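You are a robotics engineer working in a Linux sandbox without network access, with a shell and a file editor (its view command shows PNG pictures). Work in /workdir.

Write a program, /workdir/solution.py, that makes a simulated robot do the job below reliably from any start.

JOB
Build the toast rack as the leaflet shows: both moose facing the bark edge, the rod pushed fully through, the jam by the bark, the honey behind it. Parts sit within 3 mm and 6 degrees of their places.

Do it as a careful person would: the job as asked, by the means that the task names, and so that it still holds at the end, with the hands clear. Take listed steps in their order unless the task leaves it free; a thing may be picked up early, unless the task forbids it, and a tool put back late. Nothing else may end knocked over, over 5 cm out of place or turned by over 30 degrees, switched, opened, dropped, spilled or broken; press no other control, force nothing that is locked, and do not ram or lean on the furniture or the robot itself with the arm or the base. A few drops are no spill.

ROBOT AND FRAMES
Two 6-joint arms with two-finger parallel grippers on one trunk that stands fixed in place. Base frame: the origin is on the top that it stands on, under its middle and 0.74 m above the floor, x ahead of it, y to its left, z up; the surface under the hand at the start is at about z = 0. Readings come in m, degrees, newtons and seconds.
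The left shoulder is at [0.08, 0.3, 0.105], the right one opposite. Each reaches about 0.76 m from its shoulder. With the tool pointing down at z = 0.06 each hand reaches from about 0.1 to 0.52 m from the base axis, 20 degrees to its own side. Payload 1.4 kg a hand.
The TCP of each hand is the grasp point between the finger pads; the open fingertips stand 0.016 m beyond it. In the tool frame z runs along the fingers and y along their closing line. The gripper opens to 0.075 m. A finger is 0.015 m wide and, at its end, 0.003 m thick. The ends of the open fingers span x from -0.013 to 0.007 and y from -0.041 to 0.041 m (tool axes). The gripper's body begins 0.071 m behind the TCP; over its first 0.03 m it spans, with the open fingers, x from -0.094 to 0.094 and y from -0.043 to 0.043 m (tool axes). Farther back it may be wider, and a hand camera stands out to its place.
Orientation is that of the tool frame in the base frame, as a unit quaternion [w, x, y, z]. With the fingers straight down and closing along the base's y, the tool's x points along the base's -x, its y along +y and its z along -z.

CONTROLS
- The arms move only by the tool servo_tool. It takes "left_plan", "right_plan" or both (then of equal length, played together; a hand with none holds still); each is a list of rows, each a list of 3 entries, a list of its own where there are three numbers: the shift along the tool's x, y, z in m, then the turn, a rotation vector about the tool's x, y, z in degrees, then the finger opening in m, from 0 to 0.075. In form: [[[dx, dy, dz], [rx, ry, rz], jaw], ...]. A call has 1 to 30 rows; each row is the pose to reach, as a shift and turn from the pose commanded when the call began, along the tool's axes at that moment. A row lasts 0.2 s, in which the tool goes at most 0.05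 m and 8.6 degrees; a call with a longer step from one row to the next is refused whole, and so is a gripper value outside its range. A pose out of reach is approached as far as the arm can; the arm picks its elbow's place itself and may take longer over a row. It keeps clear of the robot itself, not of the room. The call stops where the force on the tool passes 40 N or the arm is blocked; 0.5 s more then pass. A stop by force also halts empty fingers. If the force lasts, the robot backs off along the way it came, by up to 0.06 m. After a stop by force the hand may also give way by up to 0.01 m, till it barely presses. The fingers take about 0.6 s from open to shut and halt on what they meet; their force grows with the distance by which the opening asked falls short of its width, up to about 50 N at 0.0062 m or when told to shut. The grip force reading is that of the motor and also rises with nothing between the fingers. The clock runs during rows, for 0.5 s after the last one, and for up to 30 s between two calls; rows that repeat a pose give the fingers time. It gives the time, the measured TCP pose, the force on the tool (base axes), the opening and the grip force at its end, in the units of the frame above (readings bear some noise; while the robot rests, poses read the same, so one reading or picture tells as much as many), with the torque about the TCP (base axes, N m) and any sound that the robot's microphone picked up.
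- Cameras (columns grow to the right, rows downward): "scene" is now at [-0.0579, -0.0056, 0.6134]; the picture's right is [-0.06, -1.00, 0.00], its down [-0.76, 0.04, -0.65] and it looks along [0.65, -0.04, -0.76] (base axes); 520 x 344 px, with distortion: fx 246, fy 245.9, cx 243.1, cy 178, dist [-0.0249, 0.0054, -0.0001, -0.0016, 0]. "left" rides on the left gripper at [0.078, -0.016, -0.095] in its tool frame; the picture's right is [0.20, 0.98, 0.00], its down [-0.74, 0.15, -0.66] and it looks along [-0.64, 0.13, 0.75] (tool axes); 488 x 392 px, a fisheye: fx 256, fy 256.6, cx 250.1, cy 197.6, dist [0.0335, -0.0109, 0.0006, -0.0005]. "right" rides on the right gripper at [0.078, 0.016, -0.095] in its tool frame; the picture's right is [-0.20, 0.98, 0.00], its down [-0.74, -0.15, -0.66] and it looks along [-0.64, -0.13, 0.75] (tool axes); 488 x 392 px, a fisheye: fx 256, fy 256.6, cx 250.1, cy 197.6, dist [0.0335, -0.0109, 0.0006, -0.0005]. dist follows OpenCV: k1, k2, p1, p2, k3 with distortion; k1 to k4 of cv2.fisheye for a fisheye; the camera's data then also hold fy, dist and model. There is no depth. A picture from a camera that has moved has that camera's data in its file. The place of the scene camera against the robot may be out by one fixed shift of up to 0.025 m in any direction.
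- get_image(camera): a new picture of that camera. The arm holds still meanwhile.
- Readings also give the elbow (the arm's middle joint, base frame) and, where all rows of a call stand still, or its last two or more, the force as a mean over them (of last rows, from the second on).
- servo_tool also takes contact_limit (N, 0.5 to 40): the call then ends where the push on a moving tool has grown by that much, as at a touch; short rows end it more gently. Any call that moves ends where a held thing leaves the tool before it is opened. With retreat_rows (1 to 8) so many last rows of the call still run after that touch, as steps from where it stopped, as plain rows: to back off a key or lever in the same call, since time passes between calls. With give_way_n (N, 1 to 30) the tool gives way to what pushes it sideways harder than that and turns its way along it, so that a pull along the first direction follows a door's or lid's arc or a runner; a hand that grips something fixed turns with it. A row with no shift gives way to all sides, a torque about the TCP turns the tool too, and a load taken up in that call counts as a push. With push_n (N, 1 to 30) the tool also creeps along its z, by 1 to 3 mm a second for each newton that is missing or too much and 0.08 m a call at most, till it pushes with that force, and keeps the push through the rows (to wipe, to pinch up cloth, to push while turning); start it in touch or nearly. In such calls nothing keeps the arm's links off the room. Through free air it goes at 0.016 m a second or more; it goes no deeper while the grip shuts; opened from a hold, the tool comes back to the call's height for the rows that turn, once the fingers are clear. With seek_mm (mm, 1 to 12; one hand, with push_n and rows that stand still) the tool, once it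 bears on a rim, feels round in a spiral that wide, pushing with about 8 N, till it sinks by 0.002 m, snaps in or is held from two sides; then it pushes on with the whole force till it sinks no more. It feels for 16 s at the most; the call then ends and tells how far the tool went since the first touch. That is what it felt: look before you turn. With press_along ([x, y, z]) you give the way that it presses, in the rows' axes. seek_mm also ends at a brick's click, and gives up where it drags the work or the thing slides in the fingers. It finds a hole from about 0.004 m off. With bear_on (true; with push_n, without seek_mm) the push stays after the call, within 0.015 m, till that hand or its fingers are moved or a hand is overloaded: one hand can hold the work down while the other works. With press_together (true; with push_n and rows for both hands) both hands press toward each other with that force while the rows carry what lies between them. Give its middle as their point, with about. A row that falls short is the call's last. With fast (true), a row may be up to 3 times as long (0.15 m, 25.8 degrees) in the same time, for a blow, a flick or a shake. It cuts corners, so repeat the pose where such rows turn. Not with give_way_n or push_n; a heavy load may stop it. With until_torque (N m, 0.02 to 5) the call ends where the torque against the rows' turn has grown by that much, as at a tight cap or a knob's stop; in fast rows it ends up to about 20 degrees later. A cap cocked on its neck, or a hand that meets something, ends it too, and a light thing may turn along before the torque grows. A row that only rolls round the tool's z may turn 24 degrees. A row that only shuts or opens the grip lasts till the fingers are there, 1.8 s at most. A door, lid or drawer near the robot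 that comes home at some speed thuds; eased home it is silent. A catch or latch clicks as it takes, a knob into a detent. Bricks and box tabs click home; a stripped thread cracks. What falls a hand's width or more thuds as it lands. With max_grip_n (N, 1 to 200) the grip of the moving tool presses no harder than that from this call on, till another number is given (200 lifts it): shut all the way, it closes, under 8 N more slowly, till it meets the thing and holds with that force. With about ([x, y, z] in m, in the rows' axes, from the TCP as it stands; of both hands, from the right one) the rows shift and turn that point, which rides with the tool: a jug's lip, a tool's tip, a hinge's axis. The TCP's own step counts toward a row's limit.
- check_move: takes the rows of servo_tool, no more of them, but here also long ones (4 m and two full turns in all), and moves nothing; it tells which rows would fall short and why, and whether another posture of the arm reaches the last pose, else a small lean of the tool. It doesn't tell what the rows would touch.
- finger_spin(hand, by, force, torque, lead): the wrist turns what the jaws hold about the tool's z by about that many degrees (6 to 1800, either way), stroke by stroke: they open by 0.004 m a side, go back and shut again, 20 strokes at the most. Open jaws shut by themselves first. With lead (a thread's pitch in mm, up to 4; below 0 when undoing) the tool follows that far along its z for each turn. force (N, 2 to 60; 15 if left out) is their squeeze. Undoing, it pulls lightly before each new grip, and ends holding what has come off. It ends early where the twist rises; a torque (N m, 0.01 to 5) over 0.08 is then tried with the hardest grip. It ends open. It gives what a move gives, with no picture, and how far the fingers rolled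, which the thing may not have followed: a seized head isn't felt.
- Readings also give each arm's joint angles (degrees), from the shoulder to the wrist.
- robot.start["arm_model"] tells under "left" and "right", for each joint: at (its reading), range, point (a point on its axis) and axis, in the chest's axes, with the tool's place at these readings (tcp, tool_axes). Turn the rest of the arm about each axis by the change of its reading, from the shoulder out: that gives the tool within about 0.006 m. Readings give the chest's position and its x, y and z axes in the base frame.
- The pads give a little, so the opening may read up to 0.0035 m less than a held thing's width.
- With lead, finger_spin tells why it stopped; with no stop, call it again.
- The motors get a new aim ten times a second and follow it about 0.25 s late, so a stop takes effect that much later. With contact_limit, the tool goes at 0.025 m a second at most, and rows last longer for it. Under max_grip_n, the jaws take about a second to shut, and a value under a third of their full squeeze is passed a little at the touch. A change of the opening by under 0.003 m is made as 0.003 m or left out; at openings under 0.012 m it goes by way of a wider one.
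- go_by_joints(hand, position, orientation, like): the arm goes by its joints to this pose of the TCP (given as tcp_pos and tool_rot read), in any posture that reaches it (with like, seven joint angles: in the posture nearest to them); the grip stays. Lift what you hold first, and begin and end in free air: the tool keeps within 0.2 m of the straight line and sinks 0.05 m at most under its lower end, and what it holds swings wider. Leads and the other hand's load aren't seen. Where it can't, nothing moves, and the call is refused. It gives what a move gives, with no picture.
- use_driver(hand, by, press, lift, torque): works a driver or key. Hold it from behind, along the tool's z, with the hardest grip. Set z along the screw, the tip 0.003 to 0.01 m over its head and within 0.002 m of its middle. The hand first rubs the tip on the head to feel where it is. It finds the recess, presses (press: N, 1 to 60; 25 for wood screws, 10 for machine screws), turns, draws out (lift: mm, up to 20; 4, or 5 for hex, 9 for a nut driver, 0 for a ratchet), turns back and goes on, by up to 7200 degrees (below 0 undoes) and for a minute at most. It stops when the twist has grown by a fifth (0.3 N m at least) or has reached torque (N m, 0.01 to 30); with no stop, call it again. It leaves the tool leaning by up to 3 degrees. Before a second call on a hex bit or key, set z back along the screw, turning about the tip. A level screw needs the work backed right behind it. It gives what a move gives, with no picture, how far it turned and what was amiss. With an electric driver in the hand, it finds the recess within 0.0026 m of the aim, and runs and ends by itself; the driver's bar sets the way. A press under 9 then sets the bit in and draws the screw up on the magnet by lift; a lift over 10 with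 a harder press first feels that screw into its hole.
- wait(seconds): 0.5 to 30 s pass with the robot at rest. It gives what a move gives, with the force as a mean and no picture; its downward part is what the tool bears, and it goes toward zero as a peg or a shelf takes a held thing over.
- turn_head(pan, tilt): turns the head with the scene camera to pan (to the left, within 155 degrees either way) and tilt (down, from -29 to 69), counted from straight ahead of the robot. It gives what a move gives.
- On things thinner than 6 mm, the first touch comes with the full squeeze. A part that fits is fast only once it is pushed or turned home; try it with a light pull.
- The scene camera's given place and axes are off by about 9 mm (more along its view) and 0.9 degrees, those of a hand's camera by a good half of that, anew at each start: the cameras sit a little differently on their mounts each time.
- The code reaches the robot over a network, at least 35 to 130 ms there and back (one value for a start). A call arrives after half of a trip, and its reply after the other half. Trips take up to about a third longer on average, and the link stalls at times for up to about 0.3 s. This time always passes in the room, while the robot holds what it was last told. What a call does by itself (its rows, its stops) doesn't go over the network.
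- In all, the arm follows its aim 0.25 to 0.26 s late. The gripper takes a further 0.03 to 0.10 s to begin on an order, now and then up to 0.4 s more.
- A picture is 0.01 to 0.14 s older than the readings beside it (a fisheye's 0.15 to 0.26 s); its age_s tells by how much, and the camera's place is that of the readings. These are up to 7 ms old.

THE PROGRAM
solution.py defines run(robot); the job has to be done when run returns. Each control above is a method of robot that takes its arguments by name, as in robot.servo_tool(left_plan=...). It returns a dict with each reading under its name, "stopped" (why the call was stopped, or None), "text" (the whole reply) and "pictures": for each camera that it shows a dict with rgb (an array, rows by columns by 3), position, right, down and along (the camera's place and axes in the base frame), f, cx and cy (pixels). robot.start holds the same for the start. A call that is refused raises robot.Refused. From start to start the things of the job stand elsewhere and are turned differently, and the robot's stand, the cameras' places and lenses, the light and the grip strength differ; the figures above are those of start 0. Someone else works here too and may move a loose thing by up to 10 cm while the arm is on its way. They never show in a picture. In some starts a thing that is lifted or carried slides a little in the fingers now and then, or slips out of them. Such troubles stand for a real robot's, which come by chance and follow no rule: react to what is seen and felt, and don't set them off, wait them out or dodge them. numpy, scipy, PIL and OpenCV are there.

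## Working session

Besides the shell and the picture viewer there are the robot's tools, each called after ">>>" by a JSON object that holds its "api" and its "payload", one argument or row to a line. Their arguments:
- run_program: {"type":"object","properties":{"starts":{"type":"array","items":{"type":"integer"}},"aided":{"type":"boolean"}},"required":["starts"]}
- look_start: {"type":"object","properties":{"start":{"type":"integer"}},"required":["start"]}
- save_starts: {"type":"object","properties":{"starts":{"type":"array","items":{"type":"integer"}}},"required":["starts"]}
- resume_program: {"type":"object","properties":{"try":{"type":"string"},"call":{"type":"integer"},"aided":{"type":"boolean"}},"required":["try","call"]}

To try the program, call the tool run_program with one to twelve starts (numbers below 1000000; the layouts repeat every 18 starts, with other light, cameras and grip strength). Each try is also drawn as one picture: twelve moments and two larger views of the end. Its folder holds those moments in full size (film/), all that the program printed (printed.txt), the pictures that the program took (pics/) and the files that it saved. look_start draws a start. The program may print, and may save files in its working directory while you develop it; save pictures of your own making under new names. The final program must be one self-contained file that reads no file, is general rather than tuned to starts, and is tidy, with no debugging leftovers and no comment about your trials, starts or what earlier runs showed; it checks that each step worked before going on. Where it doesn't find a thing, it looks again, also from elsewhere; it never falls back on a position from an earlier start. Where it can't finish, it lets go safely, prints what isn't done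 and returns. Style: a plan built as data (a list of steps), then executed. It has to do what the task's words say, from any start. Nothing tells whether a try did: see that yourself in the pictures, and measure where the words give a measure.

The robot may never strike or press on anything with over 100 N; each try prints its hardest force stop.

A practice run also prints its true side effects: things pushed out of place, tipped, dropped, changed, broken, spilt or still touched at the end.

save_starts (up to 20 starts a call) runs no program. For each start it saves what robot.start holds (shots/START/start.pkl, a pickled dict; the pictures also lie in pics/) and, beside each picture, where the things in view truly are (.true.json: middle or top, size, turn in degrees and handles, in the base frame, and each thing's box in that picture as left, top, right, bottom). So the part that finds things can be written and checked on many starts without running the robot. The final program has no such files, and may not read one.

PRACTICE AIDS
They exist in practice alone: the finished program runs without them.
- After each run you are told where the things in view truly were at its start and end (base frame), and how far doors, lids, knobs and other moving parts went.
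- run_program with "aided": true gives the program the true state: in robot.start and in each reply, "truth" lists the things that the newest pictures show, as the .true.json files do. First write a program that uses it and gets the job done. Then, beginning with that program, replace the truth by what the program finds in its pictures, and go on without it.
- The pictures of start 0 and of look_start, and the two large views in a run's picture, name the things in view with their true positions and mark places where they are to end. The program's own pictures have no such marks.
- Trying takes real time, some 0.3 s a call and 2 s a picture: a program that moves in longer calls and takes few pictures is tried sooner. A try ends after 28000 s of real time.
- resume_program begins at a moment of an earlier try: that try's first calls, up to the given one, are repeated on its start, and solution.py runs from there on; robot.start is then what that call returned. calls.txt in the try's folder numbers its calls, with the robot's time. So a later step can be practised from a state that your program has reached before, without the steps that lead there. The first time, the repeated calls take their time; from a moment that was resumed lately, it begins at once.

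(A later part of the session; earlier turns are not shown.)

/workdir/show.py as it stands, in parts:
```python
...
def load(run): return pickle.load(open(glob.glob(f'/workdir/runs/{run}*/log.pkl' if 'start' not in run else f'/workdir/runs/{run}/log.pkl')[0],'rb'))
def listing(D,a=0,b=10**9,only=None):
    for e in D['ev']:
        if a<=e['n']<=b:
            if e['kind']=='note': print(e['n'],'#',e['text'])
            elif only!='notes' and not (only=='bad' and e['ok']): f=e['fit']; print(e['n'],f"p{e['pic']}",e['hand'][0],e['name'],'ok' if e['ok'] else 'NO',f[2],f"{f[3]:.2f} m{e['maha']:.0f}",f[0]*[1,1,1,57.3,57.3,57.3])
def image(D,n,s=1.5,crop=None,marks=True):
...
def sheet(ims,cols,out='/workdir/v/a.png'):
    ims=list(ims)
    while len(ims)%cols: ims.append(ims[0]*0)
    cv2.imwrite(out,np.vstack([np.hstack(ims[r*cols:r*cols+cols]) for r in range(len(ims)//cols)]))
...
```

View /workdir/v/a.png

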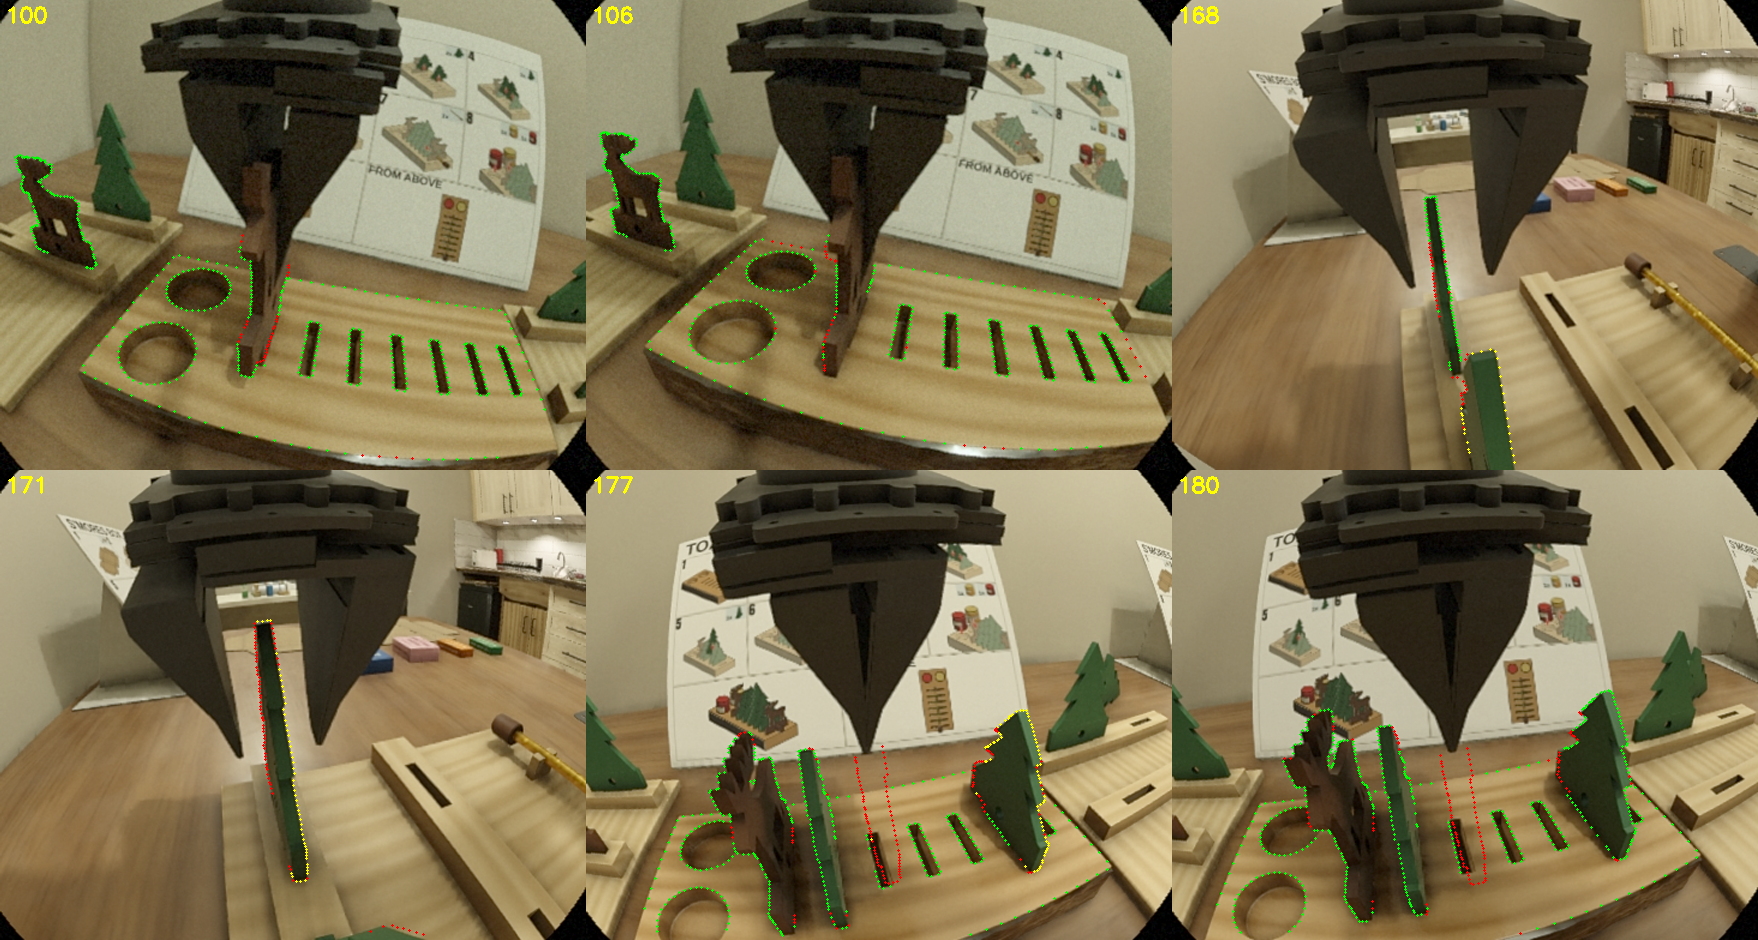

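```bash
cd /workdir; python - <<'EOF'
from show import *
D=load('011')
sheet([image(D,171,4,(170,100,300,360)),image(D,103,4,(170,100,300,360)),image(D,131,4,(170,100,300,360)),image(D,158,4,(170,100,300,360))],4)
listing(D,96,110); listing(D,168,171)
EOF
```

```text
97 p97 l block ok 331 0.99 m1 [-0.9 -0.8 -0.  -0.1  0.1  0. ]
97 p97 l first moose ok 62 0.83 m2 [-1.2  0.3 -0.4  0.3 -0.2 -0.2]
100 p100 l block ok 321 0.99 m4 [ 1.1  0.7  0.1 -0.  -0.   0.2]
100 p100 l first moose ok 49 0.63 m1 [ 0.  -0.  -0.3 -0.   0.2 -0.1]
100 p100 l second moose ok 111 1.00 m2 [ 0.1 -0.3 -0.4  0.  -0.1  0.1]
100 p100 l first small fir NO 0 0.00 m0 [0. 0. 0. 0. 0. 0.]
100 # hover [-1.3 -0.5  5.6  0.   0.4 -0.2]
103 p103 l block ok 315 0.98 m1 [-0.4 -0.1  0.2 -0.   0.  -0.1]
103 p103 l first moose ok 51 0.65 m1 [ 0.  -0.  -0.2 -0.1  0.1 -0.1]
103 p103 l second moose ok 108 1.00 m0 [-0.  -0.1  0.1  0.  -0.   0. ]
103 p103 l first small fir NO 0 0.00 m0 [0. 0. 0. 0. 0. 0.]
103 # hover [ 0.4 -0.5  1.8  0.   0.2 -0.2]
104 # seek [ 1.2  0.3 -2.6 -0.3 -2.4  0.1]
106 p106 l block ok 301 0.95 m7 [-1.5 -0.3 -1.5 -0.   0.3 -0.1]
106 p106 l first moose ok 28 0.61 m3 [-0.1  0.2 -0.1  0.   0.1 -0.1]
106 p106 l second moose ok 109 1.00 m2 [ 0.1 -0.  -0.4 -0.  -0.1  0. ]
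106 p106 l first small fir NO 0 0.00 m0 [0. 0. 0. 0. 0. 0.]
106 # seen [ 3.   0.4 -0.7 -0.3 -2.6  0.1]
110 p110 l first moose ok 60 0.72 m1 [0.7 0.6 0.1 0.  0.2 0.6]
110 p110 l block ok 310 1.00 m2 [ 0.1 -0.6  0.5 -0.1 -0.1 -0.1]
110 # placed first moose ['first moose'] [-0.   0.6 -0.1  0.1  0.2  0.6]
110 # plan second small fir 0.73 [('right', array([ 0.,  0., 70.]), 15, 'block')]
168 p168 r second medium fir ok 65 0.73 m1 [-0.   1.  -0.2  0.2  0.  -0.2]
168 p168 r block NO 0 0.00 m0 [0. 0. 0. 0. 0. 0.]
168 p168 r first moose NO 0 0.00 m0 [0. 0. 0. 0. 0. 0.]
168 p168 r first small fir NO 0 0.00 m0 [0. 0. 0. 0. 0. 0.]
168 p168 r second small fir NO 0 0.00 m0 [0. 0. 0. 0. 0. 0.]
168 p168 r first medium fir NO 29 0.72 m1 [ 0.8  0.1 -0.2  0.  -0.1 -0.1]
171 p171 r second medium fir NO 53 0.46 m2 [ 0.7  0.6  0.5  0.  -0.   0. ]
171 p171 r block NO 0 0.00 m0 [0. 0. 0. 0. 0. 0.]
171 p171 r first moose NO 0 0.00 m0 [0. 0. 0. 0. 0. 0.]
171 p171 r first small fir NO 0 0.00 m0 [0. 0. 0. 0. 0. 0.]
171 p171 r second small fir NO 0 0.00 m0 [0. 0. 0. 0. 0. 0.]
171 p171 r first medium fir NO 0 0.00 m0 [0. 0. 0. 0. 0. 0.]
```

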